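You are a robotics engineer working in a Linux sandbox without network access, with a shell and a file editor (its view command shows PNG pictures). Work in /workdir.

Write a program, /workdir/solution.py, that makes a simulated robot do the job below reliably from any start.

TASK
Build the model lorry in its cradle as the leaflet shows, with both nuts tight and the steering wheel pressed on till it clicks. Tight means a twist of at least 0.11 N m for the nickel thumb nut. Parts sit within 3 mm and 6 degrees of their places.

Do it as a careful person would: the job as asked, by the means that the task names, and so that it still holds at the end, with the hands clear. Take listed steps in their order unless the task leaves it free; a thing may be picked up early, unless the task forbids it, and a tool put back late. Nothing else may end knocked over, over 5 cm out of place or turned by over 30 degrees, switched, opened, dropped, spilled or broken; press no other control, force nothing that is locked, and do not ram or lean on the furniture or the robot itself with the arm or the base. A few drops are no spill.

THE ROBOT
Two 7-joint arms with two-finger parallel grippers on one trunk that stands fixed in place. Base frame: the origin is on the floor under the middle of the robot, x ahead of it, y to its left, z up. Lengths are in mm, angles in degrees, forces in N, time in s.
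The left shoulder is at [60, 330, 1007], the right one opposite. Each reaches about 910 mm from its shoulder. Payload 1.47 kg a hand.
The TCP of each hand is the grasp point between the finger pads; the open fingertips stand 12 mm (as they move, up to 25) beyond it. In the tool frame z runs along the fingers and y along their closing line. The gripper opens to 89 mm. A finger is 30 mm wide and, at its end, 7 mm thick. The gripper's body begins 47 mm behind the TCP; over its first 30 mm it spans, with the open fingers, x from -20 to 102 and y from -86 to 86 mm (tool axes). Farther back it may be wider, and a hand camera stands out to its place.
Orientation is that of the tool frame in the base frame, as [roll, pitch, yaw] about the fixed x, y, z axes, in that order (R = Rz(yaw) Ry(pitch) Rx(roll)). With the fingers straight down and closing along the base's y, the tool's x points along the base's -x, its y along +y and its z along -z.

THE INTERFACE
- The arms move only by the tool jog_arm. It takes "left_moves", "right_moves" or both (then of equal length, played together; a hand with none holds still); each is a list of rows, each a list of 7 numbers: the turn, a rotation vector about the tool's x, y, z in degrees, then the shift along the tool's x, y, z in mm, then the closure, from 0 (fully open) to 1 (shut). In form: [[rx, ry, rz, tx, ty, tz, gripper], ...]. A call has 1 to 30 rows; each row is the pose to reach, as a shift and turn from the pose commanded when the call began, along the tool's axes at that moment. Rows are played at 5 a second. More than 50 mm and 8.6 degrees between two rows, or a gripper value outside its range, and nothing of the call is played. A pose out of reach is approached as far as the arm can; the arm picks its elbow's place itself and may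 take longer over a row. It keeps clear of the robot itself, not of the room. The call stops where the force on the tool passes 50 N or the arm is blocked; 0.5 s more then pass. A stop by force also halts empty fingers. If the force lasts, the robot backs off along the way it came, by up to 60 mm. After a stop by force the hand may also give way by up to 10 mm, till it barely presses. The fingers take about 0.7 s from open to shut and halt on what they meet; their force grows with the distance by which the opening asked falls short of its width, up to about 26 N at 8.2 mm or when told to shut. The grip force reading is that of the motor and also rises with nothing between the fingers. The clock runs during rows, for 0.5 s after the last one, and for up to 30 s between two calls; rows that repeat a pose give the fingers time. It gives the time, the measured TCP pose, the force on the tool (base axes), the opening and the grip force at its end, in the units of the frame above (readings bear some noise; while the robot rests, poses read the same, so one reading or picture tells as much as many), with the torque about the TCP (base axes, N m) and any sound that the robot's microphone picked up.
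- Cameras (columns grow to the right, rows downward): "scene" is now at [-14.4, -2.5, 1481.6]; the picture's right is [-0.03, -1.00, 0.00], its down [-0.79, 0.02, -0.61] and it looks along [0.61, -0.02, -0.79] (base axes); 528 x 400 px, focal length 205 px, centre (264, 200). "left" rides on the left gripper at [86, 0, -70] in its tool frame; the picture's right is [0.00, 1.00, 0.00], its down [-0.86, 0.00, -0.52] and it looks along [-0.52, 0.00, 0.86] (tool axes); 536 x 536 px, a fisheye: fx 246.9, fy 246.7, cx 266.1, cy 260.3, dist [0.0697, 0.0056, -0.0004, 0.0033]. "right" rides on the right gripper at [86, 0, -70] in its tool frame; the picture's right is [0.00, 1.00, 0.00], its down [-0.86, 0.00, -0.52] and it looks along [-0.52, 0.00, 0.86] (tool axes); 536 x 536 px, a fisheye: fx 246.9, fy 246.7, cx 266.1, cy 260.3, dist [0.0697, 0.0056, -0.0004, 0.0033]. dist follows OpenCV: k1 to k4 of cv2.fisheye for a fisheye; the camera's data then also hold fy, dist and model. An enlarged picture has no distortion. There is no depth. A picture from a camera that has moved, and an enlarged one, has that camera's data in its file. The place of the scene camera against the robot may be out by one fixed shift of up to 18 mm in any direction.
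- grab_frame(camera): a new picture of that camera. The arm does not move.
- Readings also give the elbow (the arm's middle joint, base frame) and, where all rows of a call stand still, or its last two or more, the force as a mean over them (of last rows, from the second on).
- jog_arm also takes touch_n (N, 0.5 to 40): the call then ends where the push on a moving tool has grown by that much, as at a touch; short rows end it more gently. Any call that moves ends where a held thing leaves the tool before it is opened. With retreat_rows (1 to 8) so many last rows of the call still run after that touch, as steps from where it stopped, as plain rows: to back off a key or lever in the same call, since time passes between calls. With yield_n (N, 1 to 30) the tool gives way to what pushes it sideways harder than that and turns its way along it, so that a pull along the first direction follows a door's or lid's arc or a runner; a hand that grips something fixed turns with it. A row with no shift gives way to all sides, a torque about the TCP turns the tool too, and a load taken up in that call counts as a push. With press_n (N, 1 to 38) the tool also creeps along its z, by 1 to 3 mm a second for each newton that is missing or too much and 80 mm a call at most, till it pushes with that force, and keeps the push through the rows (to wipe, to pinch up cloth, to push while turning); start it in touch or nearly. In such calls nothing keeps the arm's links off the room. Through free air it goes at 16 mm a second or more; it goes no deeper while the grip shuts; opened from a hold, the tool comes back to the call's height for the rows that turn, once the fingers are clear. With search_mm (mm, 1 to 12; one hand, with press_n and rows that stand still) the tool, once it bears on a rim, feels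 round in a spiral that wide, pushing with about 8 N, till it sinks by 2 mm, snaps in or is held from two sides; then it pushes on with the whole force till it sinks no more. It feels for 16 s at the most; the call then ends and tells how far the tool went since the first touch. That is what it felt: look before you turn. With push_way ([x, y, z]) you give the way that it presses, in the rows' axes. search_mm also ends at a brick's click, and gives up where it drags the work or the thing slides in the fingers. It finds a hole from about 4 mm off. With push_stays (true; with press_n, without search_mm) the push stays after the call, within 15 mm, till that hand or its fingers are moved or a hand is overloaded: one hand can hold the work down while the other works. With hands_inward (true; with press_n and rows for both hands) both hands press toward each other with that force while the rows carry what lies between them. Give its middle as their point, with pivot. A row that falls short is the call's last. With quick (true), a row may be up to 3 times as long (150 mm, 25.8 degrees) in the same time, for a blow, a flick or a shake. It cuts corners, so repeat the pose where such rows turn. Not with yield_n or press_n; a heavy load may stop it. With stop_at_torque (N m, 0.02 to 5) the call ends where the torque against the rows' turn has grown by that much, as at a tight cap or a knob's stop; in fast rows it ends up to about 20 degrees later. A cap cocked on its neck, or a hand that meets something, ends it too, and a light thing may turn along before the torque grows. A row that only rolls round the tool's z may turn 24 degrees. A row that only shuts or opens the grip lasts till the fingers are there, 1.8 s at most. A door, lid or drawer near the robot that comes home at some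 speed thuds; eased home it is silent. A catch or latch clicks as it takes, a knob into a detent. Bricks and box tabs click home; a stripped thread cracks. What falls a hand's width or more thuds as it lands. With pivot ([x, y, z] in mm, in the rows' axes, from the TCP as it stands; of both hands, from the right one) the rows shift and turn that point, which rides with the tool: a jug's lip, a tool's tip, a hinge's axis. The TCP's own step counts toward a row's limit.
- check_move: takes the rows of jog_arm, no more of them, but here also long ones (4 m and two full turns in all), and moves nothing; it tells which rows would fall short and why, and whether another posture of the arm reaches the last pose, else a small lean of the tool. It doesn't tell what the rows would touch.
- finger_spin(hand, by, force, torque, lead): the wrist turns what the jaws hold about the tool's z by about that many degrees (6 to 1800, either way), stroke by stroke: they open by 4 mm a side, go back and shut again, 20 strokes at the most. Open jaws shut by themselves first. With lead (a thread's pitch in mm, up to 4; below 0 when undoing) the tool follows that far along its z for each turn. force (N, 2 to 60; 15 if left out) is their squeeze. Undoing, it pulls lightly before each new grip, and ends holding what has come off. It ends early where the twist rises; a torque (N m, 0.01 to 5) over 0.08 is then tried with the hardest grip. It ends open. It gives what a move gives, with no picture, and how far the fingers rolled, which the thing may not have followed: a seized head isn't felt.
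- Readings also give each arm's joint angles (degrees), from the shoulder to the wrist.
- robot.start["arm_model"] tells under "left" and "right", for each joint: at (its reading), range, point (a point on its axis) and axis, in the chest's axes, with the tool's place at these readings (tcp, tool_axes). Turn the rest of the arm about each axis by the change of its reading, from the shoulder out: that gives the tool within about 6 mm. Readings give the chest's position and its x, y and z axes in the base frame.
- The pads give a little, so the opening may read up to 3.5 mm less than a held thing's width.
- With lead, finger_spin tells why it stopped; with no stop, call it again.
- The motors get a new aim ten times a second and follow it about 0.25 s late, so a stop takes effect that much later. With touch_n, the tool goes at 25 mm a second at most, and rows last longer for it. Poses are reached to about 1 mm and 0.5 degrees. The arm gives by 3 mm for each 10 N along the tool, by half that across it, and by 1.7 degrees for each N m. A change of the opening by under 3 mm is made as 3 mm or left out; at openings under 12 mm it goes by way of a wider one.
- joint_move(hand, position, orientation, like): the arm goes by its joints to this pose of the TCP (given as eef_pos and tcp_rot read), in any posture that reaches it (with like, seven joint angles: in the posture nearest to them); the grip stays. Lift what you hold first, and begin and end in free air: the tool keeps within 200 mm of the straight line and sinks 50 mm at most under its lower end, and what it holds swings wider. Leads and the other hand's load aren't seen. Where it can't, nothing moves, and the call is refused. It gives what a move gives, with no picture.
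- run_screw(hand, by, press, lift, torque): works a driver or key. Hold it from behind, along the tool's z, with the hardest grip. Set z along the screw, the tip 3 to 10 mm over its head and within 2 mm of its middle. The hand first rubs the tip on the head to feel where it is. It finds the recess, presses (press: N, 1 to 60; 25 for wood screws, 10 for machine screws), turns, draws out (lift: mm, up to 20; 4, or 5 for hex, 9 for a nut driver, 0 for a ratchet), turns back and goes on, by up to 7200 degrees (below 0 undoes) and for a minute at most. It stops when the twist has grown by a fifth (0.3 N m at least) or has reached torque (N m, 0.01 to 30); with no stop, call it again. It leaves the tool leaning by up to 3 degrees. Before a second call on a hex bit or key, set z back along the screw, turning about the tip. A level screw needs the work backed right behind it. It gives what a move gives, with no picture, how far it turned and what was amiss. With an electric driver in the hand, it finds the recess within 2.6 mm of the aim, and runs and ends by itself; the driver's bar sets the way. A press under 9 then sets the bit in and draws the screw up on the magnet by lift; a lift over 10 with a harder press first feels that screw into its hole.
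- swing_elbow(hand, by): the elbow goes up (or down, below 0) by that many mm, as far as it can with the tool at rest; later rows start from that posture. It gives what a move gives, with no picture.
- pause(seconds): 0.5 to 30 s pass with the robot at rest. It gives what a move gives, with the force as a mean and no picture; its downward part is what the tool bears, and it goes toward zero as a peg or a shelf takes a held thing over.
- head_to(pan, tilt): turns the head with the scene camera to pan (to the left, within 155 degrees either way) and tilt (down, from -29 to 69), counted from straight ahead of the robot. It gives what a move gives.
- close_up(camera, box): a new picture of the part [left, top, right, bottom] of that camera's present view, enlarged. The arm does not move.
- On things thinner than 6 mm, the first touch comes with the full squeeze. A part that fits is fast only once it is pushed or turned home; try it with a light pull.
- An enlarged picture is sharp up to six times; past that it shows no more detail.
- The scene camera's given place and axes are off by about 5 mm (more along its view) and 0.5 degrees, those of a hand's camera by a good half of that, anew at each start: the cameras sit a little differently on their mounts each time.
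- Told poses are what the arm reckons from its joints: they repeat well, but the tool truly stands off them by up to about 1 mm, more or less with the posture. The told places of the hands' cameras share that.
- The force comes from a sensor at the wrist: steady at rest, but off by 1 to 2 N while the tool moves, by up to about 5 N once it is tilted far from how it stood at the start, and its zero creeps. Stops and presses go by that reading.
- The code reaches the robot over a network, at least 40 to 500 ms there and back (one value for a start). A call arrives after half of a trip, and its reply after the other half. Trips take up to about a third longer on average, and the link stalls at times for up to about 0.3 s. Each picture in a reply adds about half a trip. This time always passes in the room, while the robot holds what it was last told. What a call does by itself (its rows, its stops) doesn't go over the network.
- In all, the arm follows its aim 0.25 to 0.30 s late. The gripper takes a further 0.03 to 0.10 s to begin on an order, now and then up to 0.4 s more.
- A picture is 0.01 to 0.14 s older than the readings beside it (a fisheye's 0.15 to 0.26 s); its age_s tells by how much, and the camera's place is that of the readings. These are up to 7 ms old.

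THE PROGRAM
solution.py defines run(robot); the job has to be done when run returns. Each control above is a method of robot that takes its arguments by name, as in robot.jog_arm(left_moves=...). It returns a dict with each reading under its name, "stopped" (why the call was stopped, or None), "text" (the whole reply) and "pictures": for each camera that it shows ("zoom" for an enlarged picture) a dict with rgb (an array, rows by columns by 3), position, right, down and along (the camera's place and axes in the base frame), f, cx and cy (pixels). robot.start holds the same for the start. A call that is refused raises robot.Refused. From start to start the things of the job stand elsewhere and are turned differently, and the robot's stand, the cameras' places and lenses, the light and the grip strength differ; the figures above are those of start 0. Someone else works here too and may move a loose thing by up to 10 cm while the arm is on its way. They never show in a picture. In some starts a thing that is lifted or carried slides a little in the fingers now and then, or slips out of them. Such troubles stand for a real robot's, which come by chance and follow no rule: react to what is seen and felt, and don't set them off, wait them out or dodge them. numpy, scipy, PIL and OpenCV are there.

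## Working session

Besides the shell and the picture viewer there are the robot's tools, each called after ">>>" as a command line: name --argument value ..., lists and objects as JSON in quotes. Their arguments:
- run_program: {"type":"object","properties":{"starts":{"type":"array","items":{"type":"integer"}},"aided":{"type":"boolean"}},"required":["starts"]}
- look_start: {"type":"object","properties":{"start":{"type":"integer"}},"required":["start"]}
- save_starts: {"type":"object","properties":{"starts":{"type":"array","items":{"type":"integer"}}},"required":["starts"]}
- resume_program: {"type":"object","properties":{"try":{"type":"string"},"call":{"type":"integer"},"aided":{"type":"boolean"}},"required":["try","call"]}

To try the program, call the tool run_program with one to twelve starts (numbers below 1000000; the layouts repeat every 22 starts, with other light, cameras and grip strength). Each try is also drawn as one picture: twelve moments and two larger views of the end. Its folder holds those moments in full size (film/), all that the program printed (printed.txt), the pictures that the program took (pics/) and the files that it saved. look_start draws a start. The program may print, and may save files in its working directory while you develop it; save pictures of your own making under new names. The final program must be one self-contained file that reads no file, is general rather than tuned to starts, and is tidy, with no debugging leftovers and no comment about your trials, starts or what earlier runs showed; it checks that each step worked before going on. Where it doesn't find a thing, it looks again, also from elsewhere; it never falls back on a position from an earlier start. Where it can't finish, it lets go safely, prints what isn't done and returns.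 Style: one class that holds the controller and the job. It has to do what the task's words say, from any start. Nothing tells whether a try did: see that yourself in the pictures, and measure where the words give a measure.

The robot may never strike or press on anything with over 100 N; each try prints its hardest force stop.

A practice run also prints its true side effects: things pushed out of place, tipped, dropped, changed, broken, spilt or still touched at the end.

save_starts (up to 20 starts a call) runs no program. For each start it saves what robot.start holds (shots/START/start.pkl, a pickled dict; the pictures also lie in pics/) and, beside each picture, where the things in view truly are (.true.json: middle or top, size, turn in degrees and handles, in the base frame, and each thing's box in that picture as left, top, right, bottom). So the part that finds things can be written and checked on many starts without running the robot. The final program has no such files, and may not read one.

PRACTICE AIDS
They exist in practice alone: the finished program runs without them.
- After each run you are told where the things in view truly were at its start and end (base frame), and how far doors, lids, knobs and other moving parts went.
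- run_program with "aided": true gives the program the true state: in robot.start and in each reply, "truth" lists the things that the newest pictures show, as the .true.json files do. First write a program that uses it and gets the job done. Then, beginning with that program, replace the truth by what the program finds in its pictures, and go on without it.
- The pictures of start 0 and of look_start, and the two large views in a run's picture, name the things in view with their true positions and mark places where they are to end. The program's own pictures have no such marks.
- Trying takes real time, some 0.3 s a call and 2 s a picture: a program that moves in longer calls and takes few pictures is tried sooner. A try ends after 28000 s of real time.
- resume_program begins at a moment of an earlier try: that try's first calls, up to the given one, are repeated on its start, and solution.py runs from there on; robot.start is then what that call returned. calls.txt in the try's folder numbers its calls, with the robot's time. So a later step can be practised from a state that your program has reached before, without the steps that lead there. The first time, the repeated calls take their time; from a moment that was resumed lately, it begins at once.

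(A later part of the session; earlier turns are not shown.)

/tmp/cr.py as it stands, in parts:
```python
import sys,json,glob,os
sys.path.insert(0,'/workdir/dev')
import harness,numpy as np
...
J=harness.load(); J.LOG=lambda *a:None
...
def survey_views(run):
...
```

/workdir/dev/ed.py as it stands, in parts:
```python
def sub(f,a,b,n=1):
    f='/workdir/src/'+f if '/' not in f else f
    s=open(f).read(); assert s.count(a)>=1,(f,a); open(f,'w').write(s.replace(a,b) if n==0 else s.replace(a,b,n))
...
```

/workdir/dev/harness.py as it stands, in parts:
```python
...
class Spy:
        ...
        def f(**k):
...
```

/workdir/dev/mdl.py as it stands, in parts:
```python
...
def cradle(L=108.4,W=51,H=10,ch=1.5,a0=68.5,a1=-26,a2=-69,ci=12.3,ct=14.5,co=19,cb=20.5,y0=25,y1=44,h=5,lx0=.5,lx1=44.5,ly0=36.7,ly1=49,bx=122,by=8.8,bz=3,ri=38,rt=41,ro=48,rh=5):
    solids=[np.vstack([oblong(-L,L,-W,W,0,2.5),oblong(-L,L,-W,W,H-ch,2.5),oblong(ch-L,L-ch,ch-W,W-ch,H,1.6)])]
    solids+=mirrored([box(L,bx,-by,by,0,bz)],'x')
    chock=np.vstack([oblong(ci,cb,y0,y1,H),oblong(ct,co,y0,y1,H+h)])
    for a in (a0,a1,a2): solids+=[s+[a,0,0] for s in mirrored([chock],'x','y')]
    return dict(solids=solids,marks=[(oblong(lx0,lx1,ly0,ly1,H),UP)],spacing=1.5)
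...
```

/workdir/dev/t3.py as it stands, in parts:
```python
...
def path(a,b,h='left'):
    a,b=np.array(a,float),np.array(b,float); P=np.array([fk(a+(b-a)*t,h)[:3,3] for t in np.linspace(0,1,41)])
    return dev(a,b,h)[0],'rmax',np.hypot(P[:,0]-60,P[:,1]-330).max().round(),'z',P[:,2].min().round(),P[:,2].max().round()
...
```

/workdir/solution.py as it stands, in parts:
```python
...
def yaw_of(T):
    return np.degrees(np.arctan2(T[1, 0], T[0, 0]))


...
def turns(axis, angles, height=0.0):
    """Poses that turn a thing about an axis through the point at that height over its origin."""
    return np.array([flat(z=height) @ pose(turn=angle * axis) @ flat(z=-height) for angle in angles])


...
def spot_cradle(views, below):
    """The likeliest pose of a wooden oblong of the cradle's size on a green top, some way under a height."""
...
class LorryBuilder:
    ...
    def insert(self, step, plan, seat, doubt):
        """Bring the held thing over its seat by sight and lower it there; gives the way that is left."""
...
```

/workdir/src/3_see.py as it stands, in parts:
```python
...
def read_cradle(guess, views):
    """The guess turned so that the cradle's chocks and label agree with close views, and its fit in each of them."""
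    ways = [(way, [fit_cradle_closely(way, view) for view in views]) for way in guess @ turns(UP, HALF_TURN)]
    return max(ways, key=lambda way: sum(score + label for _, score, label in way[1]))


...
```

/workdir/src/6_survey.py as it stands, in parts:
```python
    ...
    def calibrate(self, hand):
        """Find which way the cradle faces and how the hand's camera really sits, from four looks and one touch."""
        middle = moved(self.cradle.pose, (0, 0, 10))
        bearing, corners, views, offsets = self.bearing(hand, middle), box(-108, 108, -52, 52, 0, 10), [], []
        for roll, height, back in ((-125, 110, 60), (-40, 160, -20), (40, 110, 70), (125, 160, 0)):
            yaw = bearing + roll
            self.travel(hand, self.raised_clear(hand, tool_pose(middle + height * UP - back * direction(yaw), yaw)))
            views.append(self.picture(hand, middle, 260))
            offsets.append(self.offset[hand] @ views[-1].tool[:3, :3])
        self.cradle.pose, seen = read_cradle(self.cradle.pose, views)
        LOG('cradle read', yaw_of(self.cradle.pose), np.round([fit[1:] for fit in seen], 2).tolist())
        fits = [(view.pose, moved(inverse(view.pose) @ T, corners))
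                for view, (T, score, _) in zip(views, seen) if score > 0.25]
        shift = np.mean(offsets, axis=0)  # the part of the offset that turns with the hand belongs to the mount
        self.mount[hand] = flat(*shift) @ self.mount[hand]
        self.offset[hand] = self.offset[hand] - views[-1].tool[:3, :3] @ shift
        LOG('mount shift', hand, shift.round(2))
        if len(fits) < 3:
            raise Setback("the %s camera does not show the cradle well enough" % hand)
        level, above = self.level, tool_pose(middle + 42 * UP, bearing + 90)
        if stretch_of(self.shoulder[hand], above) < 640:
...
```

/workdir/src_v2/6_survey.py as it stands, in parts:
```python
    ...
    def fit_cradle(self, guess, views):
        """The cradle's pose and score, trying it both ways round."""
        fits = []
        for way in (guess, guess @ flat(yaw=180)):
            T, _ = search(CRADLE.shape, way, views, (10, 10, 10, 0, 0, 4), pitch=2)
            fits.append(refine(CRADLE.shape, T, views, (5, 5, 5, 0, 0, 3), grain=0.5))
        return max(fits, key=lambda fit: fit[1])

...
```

```bash
cd /workdir; cat > /tmp/e2.py <<'E'
import sys; sys.path.insert(0,'/workdir/dev')
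from ed import *
sub('src/6_survey.py','self.cradle.pose, seen = read_cradle','self.cradle.pose, sights = read_cradle')
sub('src/6_survey.py','for fit in seen]','for fit in sights]')
sub('src/6_survey.py','zip(views, seen) if score','zip(views, sights) if score')
E
python3 /tmp/e2.py; cat > /tmp/cr3.py <<'E'
import sys,time
sys.path.insert(0,'/tmp')
from cr import *
for run in ('runs/081_start7055','runs/081_start7052'):
    lens,enl,cal=survey_views(run)
    T,_=J.fit_cradle([J.spot_cradle(enl,1040)],enl)
    for g in T@J.turns(J.UP,J.HALF_TURN):
        for vs in (cal[:4],cal[4:]):
            t=time.time(); U,s=J.read_cradle(g,vs); print(run,round(J.yaw_of(g)),'->',round(J.yaw_of(U)),np.round([f[1:] for f in s],2).tolist(),round(time.time()-t,1))
E
python3 /tmp/cr3.py; python3 dev/build.py; python3 -c "import ast;ast.parse(open('/workdir/solution.py').read())"; awk 'length>120' solution.py | wc -l; grep -n "LOG\|SHOW\|KEEP" solution.py | wc -l
```

```text
runs/081_start7055 90 -> 90 [[0.6, 0.72], [0.65, 0.65], [0.59, 0.42], [0.63, 0.55]] 1.1
runs/081_start7055 90 -> 90 [[0.5, 0.61], [0.45, 0.37], [0.47, 0.65], [0.47, 0.72]] 1.1
runs/081_start7055 -90 -> 90 [[0.6, 0.72], [0.65, 0.65], [0.59, 0.42], [0.63, 0.55]] 1.1
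runs/081_start7055 -90 -> 90 [[0.5, 0.61], [0.45, 0.37], [0.47, 0.65], [0.47, 0.72]] 1.0
runs/081_start7052 135 -> 135 [[0.58, 0.66], [0.62, 0.59], [0.56, 0.43], [0.6, 0.59]] 1.0
runs/081_start7052 135 -> 135 [[0.62, 0.78], [0.66, 0.69], [0.66, 0.5], [0.68, 0.38]] 1.2
runs/081_start7052 -45 -> 135 [[0.58, 0.66], [0.62, 0.59], [0.56, 0.43], [0.6, 0.59]] 1.0
runs/081_start7052 -45 -> 135 [[0.62, 0.78], [0.66, 0.69], [0.66, 0.5], [0.68, 0.38]] 1.0
2474 lines
0
0
```

>>> run_program --starts '[7055,8000,8001,8002,8003,8004,8005,8006,8007,8008,8009,8010]'

```text
start 7055: the program ran to its end; ended at 953 s after 553 calls; force stops 0; side effects: none; picture: runs/082_start7055/film.png
truly, at the start (base frame, mm): wheel set middle [360.0, 145.0, 759.0], turned -16.0 degrees; wheel set middle [291.0, 273.0, 759.0], turned 95.0 degrees; wheel set middle [370.0, -102.0, 759.0], turned 22.0 degrees; lorry chassis middle [280.0, 3.0, 767.0], turned -83.0 degrees; brass radiator middle [528.0, 190.0, 757.0], turned -17.0 degrees; teal bonnet middle [456.0, 267.0, 755.0], turned 176.0 degrees; red seat middle [531.0, 251.0, 753.0], turned 162.0 degrees; cream cab middle [479.0, 171.0, 769.0], turned -174.0 degrees; teal cab roof middle [544.0, -72.0, 747.0], turned 5.0 degrees; load bed middle [318.0, -227.0, 753.0], turned 15.0 degrees; side board middle [416.0, -225.0, 758.0], turned -88.0 degrees; side board middle [452.0, -224.0, 758.0], turned -88.0 degrees; end board middle [488.0, -222.0, 758.0], turned -88.0 degrees; end board middle [524.0, -221.0, 758.0], turned -88.0 degrees; steering wheel middle [566.0, 96.0, 744.0], turned -61.0 degrees; nickel thumb nut middle [614.0, -277.0, 745.0], turned 58.0 degrees
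truly, at the end (base frame, mm): wheel set middle [433.0, 63.0, 769.0], turned -90.0 degrees; wheel set middle [433.0, -74.0, 769.0], turned 90.0 degrees; wheel set middle [433.0, -31.0, 769.0], turned 90.0 degrees; lorry chassis middle [434.0, -5.0, 789.0], turned -90.0 degrees; brass radiator middle [434.0, 90.0, 802.0], turned 90.0 degrees; teal bonnet middle [434.0, 65.0, 800.0], turned 90.0 degrees; red seat middle [434.0, 14.0, 798.0], turned -90.0 degrees; cream cab middle [434.0, 26.0, 808.0], turned 90.0 degrees; teal cab roof middle [435.0, 27.0, 838.0], turned -90.0 degrees; load bed middle [434.0, -53.0, 798.0], turned 90.0 degrees; side board middle [408.0, -54.0, 809.0], turned -90.0 degrees; side board middle [460.0, -54.0, 809.0], turned 90.0 degrees; end board middle [435.0, -1.0, 809.0], turned 180.0 degrees; end board middle [434.0, -105.0, 809.0], turned 0.0 degrees; steering wheel middle [434.0, 33.0, 812.0], turned -16.0 degrees; nickel thumb nut middle [434.0, -27.0, 800.0], turned 13.0 degrees
The lorry is built.

start 8000: the program ran to its end; ended at 1297 s after 773 calls; force stops 0; side effects: none; picture: runs/082_start8000/film.png
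truly, at the start (base frame, mm): wheel set middle [309.0, -120.0, 759.0], turned -96.0 degrees; wheel set middle [439.0, -184.0, 759.0], turned 119.0 degrees; wheel set middle [270.0, -208.0, 759.0], turned -83.0 degrees; lorry chassis middle [320.0, -363.0, 767.0], turned -87.0 degrees; brass radiator middle [595.0, -185.0, 757.0], turned 94.0 degrees; teal bonnet middle [534.0, -266.0, 755.0], turned 153.0 degrees; red seat middle [363.0, -194.0, 753.0], turned 54.0 degrees; cream cab middle [392.0, -71.0, 769.0], turned 7.0 degrees; teal cab roof middle [533.0, -373.0, 747.0], turned -42.0 degrees; load bed middle [345.0, -618.0, 753.0], turned 103.0 degrees; side board middle [451.0, -572.0, 758.0], turned -69.0 degrees; side board middle [485.0, -559.0, 758.0], turned -69.0 degrees; end board middle [519.0, -546.0, 758.0], turned -69.0 degrees; end board middle [552.0, -533.0, 758.0], turned -69.0 degrees; steering wheel middle [562.0, -59.0, 744.0], turned -176.0 degrees; nickel thumb nut middle [333.0, -500.0, 745.0], turned 101.0 degrees
truly, at the end (base frame, mm): wheel set middle [433.0, -286.0, 769.0], turned -90.0 degrees; wheel set middle [433.0, -380.0, 769.0], turned 90.0 degrees; wheel set middle [433.0, -423.0, 769.0], turned -90.0 degrees; lorry chassis middle [434.0, -353.0, 789.0], turned -90.0 degrees; brass radiator middle [434.0, -258.0, 802.0], turned 90.0 degrees; teal bonnet middle [434.0, -283.0, 800.0], turned 91.0 degrees; red seat middle [434.0, -334.0, 798.0], turned -90.0 degrees; cream cab middle [433.0, -324.0, 808.0], turned 90.0 degrees; teal cab roof middle [432.0, -323.0, 838.0], turned -90.0 degrees; load bed middle [434.0, -401.0, 798.0], turned 90.0 degrees; side board middle [460.0, -401.0, 809.0], turned -90.0 degrees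; side board middle [408.0, -401.0, 809.0], turned -90.0 degrees; end board middle [433.0, -349.0, 809.0], turned 0.0 degrees; end board middle [434.0, -453.0, 809.0], turned 0.0 degrees; steering wheel middle [433.0, -315.0, 812.0], turned -10.0 degrees; nickel thumb nut middle [434.0, -375.0, 800.0], turned 55.0 degrees
Setback: the wheel set is not where it was.
Setback: the wheel set slipped out of the fingers.
The lorry is built.

start 8001: the program ran to its end; ended at 1204 s after 689 calls; force stops 0; side effects: none; picture: runs/082_start8001/film.png
truly, at the start (base frame, mm): wheel set middle [360.0, 145.0, 759.0], turned -16.0 degrees; wheel set middle [291.0, 272.0, 759.0], turned 95.0 degrees; wheel set middle [370.0, -102.0, 759.0], turned 22.0 degrees; lorry chassis middle [280.0, 3.0, 767.0], turned -83.0 degrees; brass radiator middle [528.0, 190.0, 757.0], turned -17.0 degrees; teal bonnet middle [457.0, 267.0, 755.0], turned 176.0 degrees; red seat middle [532.0, 251.0, 753.0], turned 162.0 degrees; cream cab middle [479.0, 171.0, 769.0], turned -174.0 degrees; teal cab roof middle [544.0, -72.0, 747.0], turned 5.0 degrees; load bed middle [317.0, -227.0, 753.0], turned 15.0 degrees; side board middle [416.0, -225.0, 758.0], turned -88.0 degrees; side board middle [452.0, -224.0, 758.0], turned -88.0 degrees; end board middle [488.0, -222.0, 758.0], turned -88.0 degrees; end board middle [524.0, -221.0, 758.0], turned -88.0 degrees; steering wheel middle [566.0, 96.0, 744.0], turned -61.0 degrees; nickel thumb nut middle [614.0, -277.0, 745.0], turned 58.0 degrees
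truly, at the end (base frame, mm): wheel set middle [432.0, 62.0, 769.0], turned -90.0 degrees; wheel set middle [432.0, -75.0, 769.0], turned 89.0 degrees; wheel set middle [432.0, -32.0, 769.0], turned 90.0 degrees; lorry chassis middle [432.0, -6.0, 789.0], turned -91.0 degrees; brass radiator middle [433.0, 88.0, 802.0], turned -90.0 degrees; teal bonnet middle [432.0, 64.0, 800.0], turned 89.0 degrees; red seat middle [432.0, 13.0, 798.0], turned -91.0 degrees; cream cab middle [431.0, 24.0, 808.0], turned 89.0 degrees; teal cab roof middle [432.0, 24.0, 838.0], turned -91.0 degrees; load bed middle [431.0, -54.0, 798.0], turned 90.0 degrees; side board middle [405.0, -55.0, 809.0], turned -90.0 degrees; side board middle [457.0, -54.0, 809.0], turned 90.0 degrees; end board middle [431.0, -2.0, 809.0], turned 180.0 degrees; end board middle [431.0, -106.0, 809.0], turned 0.0 degrees; steering wheel middle [432.0, 32.0, 812.0], turned -61.0 degrees; nickel thumb nut middle [431.0, -80.0, 800.0], turned -61.0 degrees
Setback: the wheel set is not where it was.
The lorry is built.

start 8002: the program ran to its end; ended at 1057 s after 629 calls; force stops 0; side effects: none; picture: runs/082_start8002/film.png
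truly, at the start (base frame, mm): wheel set middle [342.0, 120.0, 759.0], turned -104.0 degrees; wheel set middle [341.0, 265.0, 759.0], turned 133.0 degrees; wheel set middle [567.0, 290.0, 759.0], turned 1.0 degrees; lorry chassis middle [563.0, -43.0, 767.0], turned -47.0 degrees; brass radiator middle [415.0, 18.0, 757.0], turned -122.0 degrees; teal bonnet middle [666.0, 184.0, 755.0], turned 168.0 degrees; red seat middle [442.0, 131.0, 753.0], turned 121.0 degrees; cream cab middle [541.0, 434.0, 769.0], turned -118.0 degrees; teal cab roof middle [413.0, 230.0, 747.0], turned -88.0 degrees; load bed middle [709.0, -196.0, 753.0], turned -38.0 degrees; side board middle [795.0, -101.0, 758.0], turned -17.0 degrees; side board middle [806.0, -66.0, 758.0], turned -17.0 degrees; end board middle [817.0, -32.0, 758.0], turned -17.0 degrees; end board middle [828.0, 2.0, 758.0], turned -17.0 degrees; steering wheel middle [503.0, 230.0, 744.0], turned 77.0 degrees; nickel thumb nut middle [590.0, -196.0, 745.0], turned -156.0 degrees
truly, at the end (base frame, mm): wheel set middle [545.0, 138.0, 769.0], turned 135.0 degrees; wheel set middle [611.0, 71.0, 769.0], turned 135.0 degrees; wheel set middle [641.0, 40.0, 769.0], turned -45.0 degrees; lorry chassis middle [594.0, 90.0, 789.0], turned -45.0 degrees; brass radiator middle [527.0, 157.0, 802.0], turned -46.0 degrees; teal bonnet middle [545.0, 139.0, 800.0], turned 134.0 degrees; red seat middle [581.0, 103.0, 798.0], turned -45.0 degrees; cream cab middle [572.0, 111.0, 808.0], turned 135.0 degrees; teal cab roof middle [572.0, 111.0, 838.0], turned -45.0 degrees; load bed middle [628.0, 56.0, 798.0], turned -45.0 degrees; side board middle [610.0, 37.0, 809.0], turned -46.0 degrees; side board middle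 [646.0, 74.0, 809.0], turned -45.0 degrees; end board middle [591.0, 93.0, 809.0], turned 45.0 degrees; end board middle [665.0, 19.0, 809.0], turned 44.0 degrees; steering wheel middle [567.0, 117.0, 812.0], turned 61.0 degrees; nickel thumb nut middle [609.0, 74.0, 800.0], turned -169.0 degrees
Setback: the wheel set is not home.
The lorry is built.

start 8003: the program ran to its end; ended at 1250 s after 600 calls; force stops 0; side effects: none; picture: runs/082_start8003/film.png
truly, at the start (base frame, mm): wheel set middle [531.0, 126.0, 759.0], turned 31.0 degrees; wheel set middle [307.0, 15.0, 759.0], turned -149.0 degrees; wheel set middle [348.0, -96.0, 759.0], turned 46.0 degrees; lorry chassis middle [501.0, -163.0, 767.0], turned -77.0 degrees; brass radiator middle [539.0, 189.0, 757.0], turned 47.0 degrees; teal bonnet middle [531.0, 296.0, 755.0], turned -111.0 degrees; red seat middle [469.0, 168.0, 753.0], turned 29.0 degrees; cream cab middle [393.0, 46.0, 769.0], turned -21.0 degrees; teal cab roof middle [715.0, 5.0, 747.0], turned 174.0 degrees; load bed middle [766.0, -400.0, 753.0], turned -110.0 degrees; side board middle [774.0, -203.0, 758.0], turned -40.0 degrees; side board middle [797.0, -175.0, 758.0], turned -40.0 degrees; end board middle [820.0, -147.0, 758.0], turned -40.0 degrees; end board middle [843.0, -120.0, 758.0], turned -40.0 degrees; steering wheel middle [633.0, 105.0, 744.0], turned 72.0 degrees; nickel thumb nut middle [697.0, -325.0, 745.0], turned -148.0 degrees
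truly, at the end (base frame, mm): wheel set middle [611.0, -70.0, 769.0], turned 135.0 degrees; wheel set middle [641.0, -101.0, 769.0], turned 135.0 degrees; wheel set middle [544.0, -4.0, 769.0], turned 135.0 degrees; lorry chassis middle [593.0, -52.0, 789.0], turned -46.0 degrees; brass radiator middle [527.0, 16.0, 802.0], turned 134.0 degrees; teal bonnet middle [544.0, -2.0, 800.0], turned 134.0 degrees; red seat middle [579.0, -38.0, 798.0], turned -46.0 degrees; cream cab middle [571.0, -30.0, 808.0], turned 135.0 degrees; teal cab roof middle [572.0, -30.0, 838.0], turned 135.0 degrees; load bed middle [627.0, -86.0, 798.0], turned 135.0 degrees; side board middle [644.0, -68.0, 809.0], turned -45.0 degrees; side board middle [608.0, -106.0, 809.0], turned -45.0 degrees; end board middle [664.0, -123.0, 809.0], turned 45.0 degrees; end board middle [589.0, -50.0, 809.0], turned -135.0 degrees; steering wheel middle [566.0, -25.0, 812.0], turned 146.0 degrees; nickel thumb nut middle [645.0, -105.0, 800.0], turned 170.0 degrees
Setback: the bonnet slipped out of the fingers.
The lorry is built.

start 8004: the program ran to its end; ended at 1247 s after 592 calls; force stops 0; side effects: none; picture: runs/082_start8004/film.png
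truly, at the start (base frame, mm): wheel set middle [417.0, -114.0, 759.0], turned -75.0 degrees; wheel set middle [282.0, -48.0, 759.0], turned -95.0 degrees; wheel set middle [276.0, -125.0, 759.0], turned -84.0 degrees; lorry chassis middle [308.0, -352.0, 767.0], turned 133.0 degrees; brass radiator middle [344.0, -176.0, 757.0], turned 5.0 degrees; teal bonnet middle [550.0, -277.0, 755.0], turned -108.0 degrees; red seat middle [302.0, -205.0, 753.0], turned -159.0 degrees; cream cab middle [555.0, -103.0, 769.0], turned -8.0 degrees; teal cab roof middle [439.0, -34.0, 747.0], turned 114.0 degrees; load bed middle [320.0, -552.0, 753.0], turned 17.0 degrees; side board middle [458.0, -524.0, 758.0], turned -91.0 degrees; side board middle [494.0, -524.0, 758.0], turned -91.0 degrees; end board middle [530.0, -525.0, 758.0], turned -91.0 degrees; end board middle [566.0, -525.0, 758.0], turned -91.0 degrees; steering wheel middle [567.0, -408.0, 744.0], turned 100.0 degrees; nickel thumb nut middle [377.0, -652.0, 745.0], turned -174.0 degrees
truly, at the end (base frame, mm): wheel set middle [432.0, -373.0, 769.0], turned -90.0 degrees; wheel set middle [433.0, -236.0, 769.0], turned 90.0 degrees; wheel set middle [433.0, -330.0, 769.0], turned -90.0 degrees; lorry chassis middle [433.0, -304.0, 789.0], turned -91.0 degrees; brass radiator middle [434.0, -209.0, 802.0], turned -91.0 degrees; teal bonnet middle [434.0, -235.0, 800.0], turned 90.0 degrees; red seat middle [433.0, -285.0, 798.0], turned -91.0 degrees; cream cab middle [433.0, -274.0, 808.0], turned -90.0 degrees; teal cab roof middle [433.0, -274.0, 838.0], turned 90.0 degrees; load bed middle [432.0, -352.0, 798.0], turned 90.0 degrees; side board middle [406.0, -351.0, 809.0], turned -90.0 degrees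; side board middle [458.0, -352.0, 809.0], turned 90.0 degrees; end board middle [433.0, -300.0, 809.0], turned 180.0 degrees; end board middle [431.0, -404.0, 809.0], turned -180.0 degrees; steering wheel middle [433.0, -266.0, 812.0], turned -19.0 degrees; nickel thumb nut middle [432.0, -378.0, 800.0], turned -142.0 degrees
Setback: the wheel set slipped out of the fingers.
Setback: the load bed slipped out of the fingers.
The lorry is built.

start 8005: the program ran to its end; ended at 1098 s after 534 calls; force stops 0; side effects: none; picture: runs/082_start8005/film.png
truly, at the start (base frame, mm): wheel set middle [284.0, 177.0, 759.0], turned -52.0 degrees; wheel set middle [328.0, 116.0, 759.0], turned -42.0 degrees; wheel set middle [432.0, 327.0, 759.0], turned 1.0 degrees; lorry chassis middle [479.0, 45.0, 767.0], turned 134.0 degrees; brass radiator middle [484.0, 163.0, 757.0], turned -148.0 degrees; teal bonnet middle [433.0, 193.0, 755.0], turned 44.0 degrees; red seat middle [474.0, 227.0, 753.0], turned -50.0 degrees; cream cab middle [655.0, 163.0, 769.0], turned -83.0 degrees; teal cab roof middle [581.0, 252.0, 747.0], turned -131.0 degrees; load bed middle [665.0, -201.0, 753.0], turned -78.0 degrees; side board middle [730.0, -69.0, 758.0], turned -66.0 degrees; side board middle [763.0, -54.0, 758.0], turned -66.0 degrees; end board middle [796.0, -40.0, 758.0], turned -66.0 degrees; end board middle [829.0, -25.0, 758.0], turned -66.0 degrees; steering wheel middle [692.0, 112.0, 744.0], turned -104.0 degrees; nickel thumb nut middle [558.0, -113.0, 745.0], turned -155.0 degrees
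truly, at the end (base frame, mm): wheel set middle [611.0, 71.0, 769.0], turned -45.0 degrees; wheel set middle [544.0, 137.0, 769.0], turned -45.0 degrees; wheel set middle [641.0, 40.0, 769.0], turned -45.0 degrees; lorry chassis middle [592.0, 89.0, 789.0], turned -45.0 degrees; brass radiator middle [525.0, 156.0, 802.0], turned 135.0 degrees; teal bonnet middle [543.0, 138.0, 800.0], turned -45.0 degrees; red seat middle [579.0, 102.0, 798.0], turned -45.0 degrees; cream cab middle [572.0, 110.0, 808.0], turned 135.0 degrees; teal cab roof middle [571.0, 110.0, 838.0], turned -45.0 degrees; load bed middle [626.0, 54.0, 798.0], turned -44.0 degrees; side board middle [644.0, 73.0, 809.0], turned -44.0 degrees; side board middle [608.0, 35.0, 809.0], turned -44.0 degrees; end board middle [589.0, 91.0, 809.0], turned -134.0 degrees; end board middle [664.0, 18.0, 809.0], turned -134.0 degrees; steering wheel middle [565.0, 115.0, 812.0], turned 136.0 degrees; nickel thumb nut middle [645.0, 36.0, 800.0], turned -111.0 degrees
The lorry is built.

start 8006: the program ran to its end; ended at 1132 s after 561 calls; force stops 0; side effects: none; picture: runs/082_start8006/film.png
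truly, at the start (base frame, mm): wheel set middle [399.0, 263.0, 759.0], turned -141.0 degrees; wheel set middle [467.0, 116.0, 759.0], turned -81.0 degrees; wheel set middle [644.0, -81.0, 759.0], turned 28.0 degrees; lorry chassis middle [392.0, -51.0, 767.0], turned -108.0 degrees; brass radiator middle [589.0, 143.0, 757.0], turned -85.0 degrees; teal bonnet middle [659.0, 128.0, 755.0], turned -167.0 degrees; red seat middle [595.0, 273.0, 753.0], turned 82.0 degrees; cream cab middle [504.0, 228.0, 769.0], turned -135.0 degrees; teal cab roof middle [833.0, 180.0, 747.0], turned -101.0 degrees; load bed middle [392.0, -232.0, 753.0], turned -90.0 degrees; side board middle [527.0, -230.0, 758.0], turned -99.0 degrees; side board middle [563.0, -236.0, 758.0], turned -99.0 degrees; end board middle [598.0, -241.0, 758.0], turned -99.0 degrees; end board middle [634.0, -247.0, 758.0], turned -99.0 degrees; steering wheel middle [566.0, 180.0, 744.0], turned -142.0 degrees; nickel thumb nut middle [629.0, 63.0, 745.0], turned -87.0 degrees
truly, at the end (base frame, mm): wheel set middle [533.0, 62.0, 769.0], turned -90.0 degrees; wheel set middle [533.0, -32.0, 769.0], turned -90.0 degrees; wheel set middle [533.0, -75.0, 769.0], turned 90.0 degrees; lorry chassis middle [533.0, -6.0, 789.0], turned -90.0 degrees; brass radiator middle [534.0, 90.0, 802.0], turned 90.0 degrees; teal bonnet middle [534.0, 65.0, 800.0], turned 90.0 degrees; red seat middle [533.0, 13.0, 798.0], turned -91.0 degrees; cream cab middle [534.0, 24.0, 808.0], turned 90.0 degrees; teal cab roof middle [534.0, 24.0, 838.0], turned -91.0 degrees; load bed middle [533.0, -54.0, 798.0], turned -89.0 degrees; side board middle [507.0, -54.0, 809.0], turned -90.0 degrees; side board middle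 [559.0, -54.0, 809.0], turned -89.0 degrees; end board middle [533.0, -2.0, 809.0], turned -179.0 degrees; end board middle [533.0, -106.0, 809.0], turned -179.0 degrees; steering wheel middle [533.0, 32.0, 812.0], turned 37.0 degrees; nickel thumb nut middle [533.0, -80.0, 800.0], turned -71.0 degrees
The lorry is built.

start 8007: the program ran to its end; ended at 1132 s after 621 calls; force stops 0; side effects: none; picture: runs/082_start8007/film.png
truly, at the start (base frame, mm): wheel set middle [467.0, 309.0, 759.0], turned -32.0 degrees; wheel set middle [396.0, 222.0, 759.0], turned -25.0 degrees; wheel set middle [419.0, 84.0, 759.0], turned -161.0 degrees; lorry chassis middle [520.0, -50.0, 767.0], turned 132.0 degrees; brass radiator middle [470.0, 382.0, 757.0], turned -54.0 degrees; teal bonnet middle [442.0, 162.0, 755.0], turned -137.0 degrees; red seat middle [594.0, -16.0, 753.0], turned 21.0 degrees; cream cab middle [287.0, 192.0, 769.0], turned -114.0 degrees; teal cab roof middle [535.0, 262.0, 747.0], turned -70.0 degrees; load bed middle [739.0, -204.0, 753.0], turned 142.0 degrees; side board middle [754.0, -63.0, 758.0], turned -25.0 degrees; side board middle [769.0, -30.0, 758.0], turned -25.0 degrees; end board middle [784.0, 2.0, 758.0], turned -25.0 degrees; end board middle [799.0, 35.0, 758.0], turned -25.0 degrees; steering wheel middle [634.0, 209.0, 744.0], turned -141.0 degrees; nickel thumb nut middle [694.0, 178.0, 745.0], turned -29.0 degrees
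truly, at the end (base frame, mm): wheel set middle [610.0, 72.0, 769.0], turned -45.0 degrees; wheel set middle [544.0, 139.0, 769.0], turned 135.0 degrees; wheel set middle [640.0, 41.0, 769.0], turned -45.0 degrees; lorry chassis middle [592.0, 91.0, 789.0], turned -45.0 degrees; brass radiator middle [525.0, 159.0, 802.0], turned -45.0 degrees; teal bonnet middle [543.0, 141.0, 800.0], turned -45.0 degrees; red seat middle [579.0, 105.0, 798.0], turned -45.0 degrees; cream cab middle [571.0, 113.0, 808.0], turned 135.0 degrees; teal cab roof middle [572.0, 114.0, 838.0], turned 135.0 degrees; load bed middle [626.0, 57.0, 798.0], turned 135.0 degrees; side board middle [607.0, 39.0, 809.0], turned -45.0 degrees; side board middle [644.0, 76.0, 809.0], turned -45.0 degrees; end board middle [588.0, 94.0, 809.0], turned 45.0 degrees; end board middle [663.0, 21.0, 809.0], turned 45.0 degrees; steering wheel middle [565.0, 118.0, 811.0], turned -111.0 degrees; nickel thumb nut middle [644.0, 39.0, 800.0], turned 150.0 degrees
Setback: the wheel set slipped out of the fingers.
The lorry is built.

start 8008: the program ran to its end; ended at 1102 s after 586 calls; force stops 0; side effects: none; picture: runs/082_start8008/film.png
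truly, at the start (base frame, mm): wheel set middle [429.0, 122.0, 759.0], turned 57.0 degrees; wheel set middle [366.0, 59.0, 759.0], turned 141.0 degrees; wheel set middle [553.0, 76.0, 759.0], turned -100.0 degrees; lorry chassis middle [489.0, -164.0, 767.0], turned -44.0 degrees; brass radiator middle [451.0, 38.0, 757.0], turned -124.0 degrees; teal bonnet middle [666.0, 65.0, 755.0], turned 174.0 degrees; red seat middle [702.0, 3.0, 753.0], turned 9.0 degrees; cream cab middle [475.0, 194.0, 769.0], turned -91.0 degrees; teal cab roof middle [517.0, 278.0, 747.0], turned 141.0 degrees; load bed middle [820.0, -315.0, 753.0], turned -156.0 degrees; side board middle [715.0, -249.0, 758.0], turned -46.0 degrees; side board middle [741.0, -224.0, 758.0], turned -46.0 degrees; end board middle [767.0, -200.0, 758.0], turned -46.0 degrees; end board middle [793.0, -175.0, 758.0], turned -46.0 degrees; steering wheel middle [510.0, -78.0, 744.0], turned -94.0 degrees; nickel thumb nut middle [676.0, -284.0, 745.0], turned -112.0 degrees
truly, at the end (base frame, mm): wheel set middle [610.0, -69.0, 769.0], turned -45.0 degrees; wheel set middle [544.0, -3.0, 769.0], turned 135.0 degrees; wheel set middle [640.0, -100.0, 769.0], turned -45.0 degrees; lorry chassis middle [592.0, -50.0, 789.0], turned -45.0 degrees; brass radiator middle [526.0, 17.0, 802.0], turned -45.0 degrees; teal bonnet middle [544.0, -1.0, 800.0], turned 135.0 degrees; red seat middle [579.0, -37.0, 798.0], turned -44.0 degrees; cream cab middle [572.0, -29.0, 808.0], turned -45.0 degrees; teal cab roof middle [572.0, -29.0, 838.0], turned -45.0 degrees; load bed middle [626.0, -84.0, 798.0], turned -44.0 degrees; side board middle [645.0, -66.0, 809.0], turned -44.0 degrees; side board middle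 [608.0, -103.0, 809.0], turned -44.0 degrees; end board middle [664.0, -121.0, 809.0], turned 46.0 degrees; end board middle [589.0, -48.0, 809.0], turned -134.0 degrees; steering wheel middle [566.0, -23.0, 812.0], turned -18.0 degrees; nickel thumb nut middle [645.0, -103.0, 800.0], turned 65.0 degrees
Setback: the wheel set is not home.
The lorry is built.

start 8009: the program ran to its end; ended at 1105 s after 573 calls; force stops 0; side effects: none; picture: runs/082_start8009/film.png
truly, at the start (base frame, mm): wheel set middle [319.0, 221.0, 759.0], turned -47.0 degrees; wheel set middle [335.0, 139.0, 759.0], turned -34.0 degrees; wheel set middle [405.0, 61.0, 759.0], turned -55.0 degrees; lorry chassis middle [562.0, -24.0, 767.0], turned -50.0 degrees; brass radiator middle [417.0, 144.0, 757.0], turned -136.0 degrees; teal bonnet middle [560.0, 374.0, 755.0], turned -154.0 degrees; red seat middle [408.0, 219.0, 753.0], turned 164.0 degrees; cream cab middle [454.0, 309.0, 769.0], turned 21.0 degrees; teal cab roof middle [611.0, 248.0, 747.0], turned -80.0 degrees; load bed middle [668.0, -194.0, 753.0], turned 12.0 degrees; side board middle [747.0, -129.0, 758.0], turned -41.0 degrees; side board middle [771.0, -102.0, 758.0], turned -41.0 degrees; end board middle [794.0, -75.0, 758.0], turned -41.0 degrees; end board middle [818.0, -48.0, 758.0], turned -41.0 degrees; steering wheel middle [443.0, 190.0, 744.0], turned -53.0 degrees; nickel thumb nut middle [526.0, 232.0, 745.0], turned -142.0 degrees
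truly, at the end (base frame, mm): wheel set middle [610.0, 71.0, 769.0], turned -45.0 degrees; wheel set middle [544.0, 138.0, 769.0], turned -45.0 degrees; wheel set middle [640.0, 40.0, 769.0], turned -45.0 degrees; lorry chassis middle [592.0, 90.0, 789.0], turned -46.0 degrees; brass radiator middle [526.0, 159.0, 802.0], turned 133.0 degrees; teal bonnet middle [544.0, 141.0, 800.0], turned 134.0 degrees; red seat middle [579.0, 104.0, 798.0], turned -46.0 degrees; cream cab middle [571.0, 111.0, 808.0], turned -47.0 degrees; teal cab roof middle [571.0, 111.0, 838.0], turned -47.0 degrees; load bed middle [625.0, 55.0, 798.0], turned -46.0 degrees; side board middle [606.0, 37.0, 809.0], turned -46.0 degrees; side board middle [644.0, 73.0, 809.0], turned -46.0 degrees; end board middle [590.0, 93.0, 809.0], turned -136.0 degrees; end board middle [661.0, 18.0, 809.0], turned 44.0 degrees; steering wheel middle [566.0, 117.0, 812.0], turned -39.0 degrees; nickel thumb nut middle [607.0, 74.0, 800.0], turned 174.0 degrees
Setback: the bonnet is not where it was.
The lorry is built.

start 8010: the program ran to its end; ended at 1137 s after 676 calls; force stops 0; side effects: none; picture: runs/082_start8010/film.png
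truly, at the start (base frame, mm): wheel set middle [294.0, -47.0, 759.0], turned 19.0 degrees; wheel set middle [381.0, 11.0, 759.0], turned 98.0 degrees; wheel set middle [542.0, -229.0, 759.0], turned -173.0 degrees; lorry chassis middle [292.0, -315.0, 767.0], turned -123.0 degrees; brass radiator middle [347.0, -138.0, 757.0], turned 110.0 degrees; teal bonnet middle [405.0, -148.0, 755.0], turned 70.0 degrees; red seat middle [720.0, -87.0, 753.0], turned -109.0 degrees; cream cab middle [523.0, -91.0, 769.0], turned -20.0 degrees; teal cab roof middle [453.0, -59.0, 747.0], turned 8.0 degrees; load bed middle [328.0, -656.0, 753.0], turned 19.0 degrees; side board middle [447.0, -569.0, 758.0], turned -93.0 degrees; side board middle [483.0, -571.0, 758.0], turned -93.0 degrees; end board middle [519.0, -572.0, 758.0], turned -93.0 degrees; end board middle [555.0, -574.0, 758.0], turned -93.0 degrees; steering wheel middle [362.0, -72.0, 744.0], turned 131.0 degrees; nickel thumb nut middle [299.0, -441.0, 745.0], turned 120.0 degrees
truly, at the end (base frame, mm): wheel set middle [433.0, -374.0, 769.0], turned -90.0 degrees; wheel set middle [433.0, -237.0, 769.0], turned 90.0 degrees; wheel set middle [433.0, -331.0, 769.0], turned -90.0 degrees; lorry chassis middle [433.0, -305.0, 789.0], turned -90.0 degrees; brass radiator middle [434.0, -210.0, 802.0], turned 89.0 degrees; teal bonnet middle [434.0, -235.0, 800.0], turned -91.0 degrees; red seat middle [433.0, -286.0, 798.0], turned -91.0 degrees; cream cab middle [434.0, -274.0, 808.0], turned 89.0 degrees; teal cab roof middle [434.0, -274.0, 838.0], turned -91.0 degrees; load bed middle [433.0, -353.0, 798.0], turned -90.0 degrees; side board middle [459.0, -353.0, 809.0], turned -90.0 degrees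; side board middle [407.0, -353.0, 809.0], turned -90.0 degrees; end board middle [433.0, -405.0, 809.0], turned 180.0 degrees; end board middle [433.0, -301.0, 809.0], turned 180.0 degrees; steering wheel middle [433.0, -267.0, 812.0], turned 115.0 degrees; nickel thumb nut middle [433.0, -379.0, 800.0], turned -44.0 degrees
Setback: the side board slipped out of the fingers.
The lorry is built.
```

```bash
cd /workdir; cp solution.py dev/fallback_082.py; cat /tmp/v2.py | head -60; ls runs/082_start8001 runs/082_start8001/film; sed -n 45,215p src/2_parts.py
```

```text
import numpy as np
# order: w w w chassis radiator bonnet seat cab roof bed side side end end steering nut
D={
7012:"544,137,769,135 611,71,769,135 641,41,769,-45 592,89,789,-45 525,156,802,-44 543,139,800,135 578,103,798,-44 571,110,808,135 571,110,838,-45 626,56,798,-44 608,37,809,-44 644,75,809,-43 589,92,809,46 664,19,809,46 565,116,812,62 608,74,800,173",
7013:"611,-69,769,135 641,-100,769,135 544,-3,769,135 593,-50,789,-45 526,17,802,135 544,-1,800,135 579,-37,798,-45 571,-28,808,135 571,-28,838,135 627,-84,798,136 645,-65,809,-44 609,-102,809,-44 664,-120,809,46 589,-48,809,-134 566,-23,812,132 608,-66,800,48",
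7014:"432,-236,769,-90 433,-330,769,-90 433,-373,769,-90 432,-304,789,-90 432,-209,802,-90 432,-233,800,91 432,-285,798,-89 432,-273,808,-89 431,-273,838,91 432,-352,798,91 406,-352,809,-88 458,-351,809,92 433,-404,809,-178 432,-300,809,-178 432,-266,812,174 432,-326,800,169",
7015:"611,70,769,-45 544,137,769,-45 641,40,769,-45 593,88,789,-44 524,155,802,136 543,138,800,-44 579,102,798,-44 571,110,808,136 571,110,838,-44 627,55,798,136 645,73,809,-44 609,35,809,-44 589,90,809,-134 665,19,809,-134 565,115,812,-41 645,37,800,131",
7016:"532,-32,769,-91 533,62,769,-90 532,-75,769,89 533,-6,789,-91 534,88,802,90 533,64,800,89 533,13,798,-91 534,24,808,89 533,23,838,-91 532,-54,798,-90 506,-55,809,-90 558,-54,809,-90 532,-107,809,0 533,-2,809,180 533,32,811,35 532,-80,800,-73",
7017:"640,41,769,-45 610,72,769,-45 544,138,769,135 592,90,789,-45 525,157,802,-45 542,140,800,-45 578,104,798,-45 571,111,808,135 571,111,838,135 626,56,798,136 608,38,809,-44 644,75,809,-45 664,20,809,46 589,93,809,46 565,117,812,-110 644,38,800,152",
7018:"611,-70,769,135 544,-3,769,135 641,-100,769,-45 593,-50,789,-45 526,16,802,-45 544,-1,800,135 579,-37,798,-45 571,-29,808,-45 572,-29,838,135 627,-84,798,136 645,-65,809,-44 608,-102,809,-44 589,-47,809,-134 664,-120,809,46 566,-23,812,-17 645,-103,800,-81",
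7019:"610,73,769,-45 543,139,769,-45 640,42,769,-45 592,91,789,-45 525,158,802,135 542,141,800,135 578,105,798,-45 571,113,808,-45 571,113,838,135 626,58,798,136 608,40,809,-44 644,77,809,-44 588,94,809,-134 663,21,809,46 565,118,812,-36 608,76,800,173",
7020:"433,-373,769,-90 433,-237,769,90 433,-331,769,-90 434,-304,789,-90 434,-210,802,90 434,-235,800,-90 434,-286,798,-90 434,-275,808,90 433,-275,838,-89 433,-352,798,90 408,-352,809,-90 459,-352,809,-90 433,-404,809,1 434,-300,809,0 434,-266,812,134 434,-378,800,140",
7021:"533,-382,769,-90 533,-288,769,-90 532,-425,769,-90 533,-356,789,-90 534,-260,802,90 533,-286,800,90 534,-337,798,-91 534,-326,808,-91 534,-326,838,-90 533,-404,798,90 559,-403,809,-90 507,-404,809,-90 533,-456,809,0 533,-352,809,0 534,-318,812,168 533,-430,800,-3"}
W=[(68,0),(-26,0),(-69,0)]
N=[('wheels',W,769)]*3+[('chassis',[(0,0)],789),('radiator',[(95,0)],802),('bonnet',[(70,0)],800),('seat',[(19,0)],798),('cab',[(29.9,0)],808),('roof',[(29.9,0)],838),('bed',[(-48,0)],798)]+[('side',[(-48,26.2),(-48,-26.2)],809)]*2+[('end',[(4.15,0),(-100.15,0)],809)]*2+[('steering',[(38,0)],811.5),('nut',[(-74,0),(-22,0)],800)]
for s,t in D.items():
    P=np.array([[float(x) for x in p.split(',')] for p in t.split()]); c=P[3]; a=np.radians(c[3]+180); R=np.array([[np.cos(a),np.sin(a)],[-np.sin(a),np.cos(a)]])
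    r=[(min(np.linalg.norm(R@(p[:2]-c[:2])-q) for q in pl),abs(p[2]-z),0 if n in('steering','nut') else abs((p[3]-c[3]+45)%90-45),n) for p,(n,pl,z) in zip(P,N)]
    print(s,'worst aside %.1f (%s)'%(max(r)[0],max(r)[3]),'z %.1f'%max(x[1] for x in r),'turn %.0f'%max(x[2] for x in r))
runs/082_start8001:
calls.txt
film
film.png
pics
printed.txt
solution.py

runs/082_start8001/film:
00_0s.png
01_38s.png
02_76s.png
03_152s.png
04_214s.png
05_300s.png
06_416s.png
07_573s.png
08_752s.png
09_929s.png
10_1086s.png
11_1204s.png
def chassis_shape():
    prong = np.array([(x, y, z) for x, z in ((2.4, 9), (2.4, 2.5), (4.2, 0), (8.8, 0), (12.8, 9)) for y in (20.7, 22)])
    solids = [*mirrored([box(-101, 101, 20.7, 22, 9, 23)], "y"), box(-101, 101, -20.7, 20.7, 21.7, 23),
              *(solid + x * AHEAD for solid in mirrored([prong], "x", "y") for x in AXLES),
              turned(38, 0, (23, 3.5), (45, 3.5)), pin(38, 0, 45, 9), *(pin(x, 0, 23, 19, 2.5) for x in STUDS),
              pin(60, 0, 23, 9), pin(80, 0, 23, 9), *mirrored([pin(19, 9, 23, 9), pin(95, 10, 23, 9)], "y")]
    holes = [(circle(PITCH * i, PITCH * j, z, 2, 12), normal) for z, normal in ((23, UP), (21.7, -UP))
             for i in range(-7, 8) for j in (-1, 0, 1) if j or i not in (-6, -2, 3, 5, 6)]
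    return make_shape(solids, holes=holes + side_holes([(PITCH * i, 15.3) for i in range(-7, 8)], 22))


def bed_shape():
    post = [box(47.7, 55, 21.7, 29, 10, 26)]
    for inset in (0, 5):
        post += [box(43.1, 47.7, 28.5 - inset, 28.8 - inset, 10, 26),
                 box(54.5 - inset, 54.8 - inset, 17.1, 21.7, 10, 26)]
    holes = [(circle(PITCH * i, PITCH * j, z, 2, 12), normal) for z, normal in ((10, UP), (8.5, -UP))
             for i in range(-3, 4) for j in (-1, 1)]
    holes += [(circle(x, 0, 10, 2.7, 12), UP) for x in (-26, 26)]
    bearers = mirrored([box(18, 34, -22, 22, 0, 8.5)], "x")
    return make_shape([box(-55, 55, -29, 29, 8.5, 10), *bearers, *mirrored(post, "x", "y")], holes=holes)


def nut_shape():
    holes = [(circle(0, 0, 10, 2.75, 16), UP), (circle(0, 0, 0, 2.75, 16), -UP)]
    return make_shape([turned(0, 0, (0, 9.35), (10, 9.35))], holes=holes, spacing=0.5)


def board_shape(length, columns):
    plate = axes(np.vstack([oblong(-length, length, 0, 28, y, 1) for y in (-0.9, 0.9)]), "xzy")
    places = [(PITCH * i, 14 + PITCH * j) for i in range(-columns, columns + 1) for j in (-0.5, 0.5)]
    return make_shape([plate], holes=side_holes(places, 0.9), spacing=0.7)


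def seat_shape():
    cushion = np.vstack([oblong(-6, 6, -16, 16, z, 2) for z in (0, 12.7)])
    back = np.vstack([oblong(-6, -2, -16, 16, 12.7, 1), oblong(-6, -2, -16, 16, 26, 1), oblong(-5, -3, -15, 15, 27)])
    holes = [(circle(0, y, z, 2.3, 16), normal) for y in (-9, 9) for z, normal in ((12.7, UP), (0, -UP))]
    return make_shape([cushion, back], holes=holes, spacing=0.6)


def bonnet_shape():
    slits = [(axes(oblong(x - 0.63, x + 0.63, 7.8, 19.9, 16 * side), "xzy"), side * LEFT)
             for x in range(-12, 13, 4) for side in (-1, 1)]
    return make_shape(gabled(19, 16, 23.7, 8, 31), marks=slits, spacing=0.8)


def radiator_shape():
    slits = [(axes(oblong(y - 0.83, y + 0.83, 3.9, 25.9, 5 * side), "yzx"), side * AHEAD)
             for y in np.arange(-13.5, 14, 3) for side in (-1, 1)]
    return make_shape([*gabled(5, 18, 27.9, 9, 35), turned(0, 0, (35, 2.6), (38.2, 2.6))], marks=slits, spacing=0.8)


def steering_wheel_shape():
    solids = [turned(0, 0, (6.7, 9.43), (8.1, 9.43), (9, 8.7)), turned(0, 0, (0, 4.2), (6.7, 4.2))]
    return make_shape(solids, holes=[(circle(0, 0, 9, 7.4), UP), (circle(0, 0, 9, 2.5, 16), UP)], spacing=0.5)


def cab_shape():
    side = [box(-20, 20, 22.7, 24, 0, 32.2), box(-20, 20, 22.7, 24, 53, 58),
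            *mirrored([box(15, 20, 22.7, 24, 32.2, 53)], "x")]
    end = [box(18.7, 20, -22.7, 22.7, 6, 39), box(18.7, 20, -22.7, 22.7, 53, 58),
           *mirrored([box(18.7, 20, 18, 22.7, 39, 53)], "y")]
    holes = side_holes([(PITCH * i, 16.3) for i in (-1, 0, 1)], 24)
    return make_shape(mirrored(side, "y") + mirrored(end, "x"), holes=holes)


def roof_shape():
    lid = np.vstack([*(oblong(-22, 22, -26, 26, z, 2.1) for z in (7.85, 12.15)),
                     *(oblong(-20.2, 20.2, -24.2, 24.2, z, 0.8) for z in (6, 14))])
    plug = np.vstack([box(-18.3, 18.3, -22.3, 22.3, 3, 6), oblong(-16.5, 16.5, -20.5, 20.5, 0)])
    return make_shape([lid, plug], spacing=0.8)


def turns(axis, angles, height=0.0):
    """Poses that turn a thing about an axis through the point at that height over its origin."""
    return np.array([flat(z=height) @ pose(turn=angle * axis) @ flat(z=-height) for angle in angles])


def combined(first, second):
    """Each of the first poses, followed by each of the second."""
    return (first[:, None] @ second).reshape(-1, 4, 4)


def pinch(axis, width, height=0.0):
    """A way to hold a thing: a frame midway between two of its faces with y across them, and their distance."""
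    return pose(height * UP, {"x": -90 * UP, "y": 0 * UP, "z": 90 * AHEAD}[axis]), width


def sides_of(shape):
    """The outward normals of the sides that a shape may rest on."""
    hull = ConvexHull(shape.corners)
    a, b, c = shape.corners[hull.simplices].transpose(1, 0, 2)
    normals = hull.equations[:, :3]
    areas = (normals @ normals.T > 0.9999) @ np.linalg.norm(np.cross(b - a, c - a), axis=1)
    return normals[areas > 0.05 * areas.max()]


def make_kind(name, shape, colour, pinches=(), count=1, period=180, flip=None, spin=None, clarity=1.0):
    """A kind of thing.

    period: the turn about z that leaves it as it was; flip, spin: axes about which a half turn or any turn does;
    clarity: how well its edges show, compared with those of painted things.
    """
    middle = np.array([0, 0, np.mean([shape.solids[0][:, 2].min(), shape.solids[0][:, 2].max()])])
    alike = turns(UP, np.arange(0, 360, period))
    if flip is not None:
        alike = combined(alike, turns(flip, HALF_TURN, middle[2]))
    if spin is not None:
        alike = combined(alike, turns(spin, np.arange(-75, 91, 15), middle[2]))
    return SimpleNamespace(name=name, shape=shape, colour=colour, pinches=pinches, holds=None, count=count,
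                           period=period, alike=alike, spin=spin, middle=middle, sides=sides_of(shape),
                           clarity=clarity, size=np.linalg.norm(np.ptp(shape.corners, axis=0)))


HALF_TURN = (0, 180)
CRADLE = make_kind("cradle", cradle_shape(), "wood", period=360)
HOLDER = make_kind("board holder", holder_shape(), "wood")
WHEEL_SET = make_kind("wheel set", wheel_set_shape(), "black", [pinch("x", 4), pinch("x", 37.7)], 3, spin=LEFT)
CHASSIS = make_kind("chassis", chassis_shape(), "purple", [pinch("y", 44), pinch("z", 14, 16)], period=360)
BED = make_kind("load bed", bed_shape(), "cream", [pinch("y", 58), pinch("z", 1.5, 9.25)])
NUT = make_kind("nut", nut_shape(), "nickel", [pinch("y", 19)], 2, flip=LEFT, spin=UP, clarity=0.7)
END_BOARD = make_kind("end board", board_shape(20.7, 1), "purple",
                      [pinch("y", 1.8), pinch("x", 41.4), pinch("z", 28, 14)], 2, flip=LEFT)
SIDE_BOARD = make_kind("side board", board_shape(46.6, 3), "purple",
                       [pinch("y", 1.8), pinch("z", 28, 14)], 2, flip=LEFT)
SEAT = make_kind("seat", seat_shape(), "red", [pinch("y", 32), pinch("x", 12)], period=360)
BONNET = make_kind("bonnet", bonnet_shape(), "teal", [pinch("y", 32), pinch("x", 38)])
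RADIATOR = make_kind("radiator", radiator_shape(), "brass", [pinch("y", 36), pinch("x", 10)])
STEERING_WHEEL = make_kind("steering wheel", steering_wheel_shape(), "black",
                           [pinch("y", 19), pinch("y", 8.4)], spin=UP)
CAB = make_kind("cab", cab_shape(), "cream", [pinch("y", 48), pinch("x", 40)])
ROOF = make_kind("roof", roof_shape(), "teal", [pinch("y", 52), pinch("x", 44)])
LOOSE = (HOLDER, WHEEL_SET, CHASSIS, BED, NUT, SEAT, BONNET, RADIATOR, STEERING_WHEEL, CAB, ROOF)
BOARDS = (END_BOARD, SIDE_BOARD)
BOARDS_IN_HOLDER = ((SIDE_BOARD, -54), (SIDE_BOARD, -18), (END_BOARD, 18), (END_BOARD, 54))


def make_step(kind, guides, seats, entry, rest=0.0):
    """A step of the leaflet.

    guides: the kinds that its seats are sighted from; seats: its places in the first guide's frame;
    entry: how far above a seat it engages; rest: how far above it stands till it is fastened.
    """
    return SimpleNamespace(kind=kind, guides=guides, seats=seats, entry=entry, rest=rest)


FRONT = (CHASSIS, SEAT, BONNET, RADIATOR, STEERING_WHEEL)
LEAFLET = (
    make_step(WHEEL_SET, (CRADLE,), [flat(x, 0, 10) for x in AXLES], 7),
    make_step(CHASSIS, (CRADLE, WHEEL_SET), [flat(0, 0, 22)], 10),
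    make_step(BED, FRONT, [flat(-48, 0, 23)], 19),
    make_step(NUT, (BED,), [flat(x, 0, 10) for x in (-26, 26)], 10, rest=5.3),
    make_step(END_BOARD, (BED,), [flat(x, 0, 10, 90) for x in (-52.15, 52.15)], 16),
    make_step(SIDE_BOARD, (BED,), [flat(0, y, 10) for y in (-26.2, 26.2)], 16),
    make_step(SEAT, FRONT, [flat(19, 0, 23)], 9),
    make_step(BONNET, FRONT, [flat(70, 0, 23)], 9),
    make_step(RADIATOR, FRONT, [flat(95, 0, 23)], 31),
    make_step(STEERING_WHEEL, FRONT, [flat(38, 0, 45)], 9, rest=2),
    make_step(CAB, FRONT, [flat(29.9, 0, 17)], 31),
    make_step(ROOF, (CAB,), [flat(0, 0, 52)], 6),
)
RANK = {kind.name: number for number, kind in enumerate((CRADLE, *(step.kind for step in LEAFLET), HOLDER))}
```

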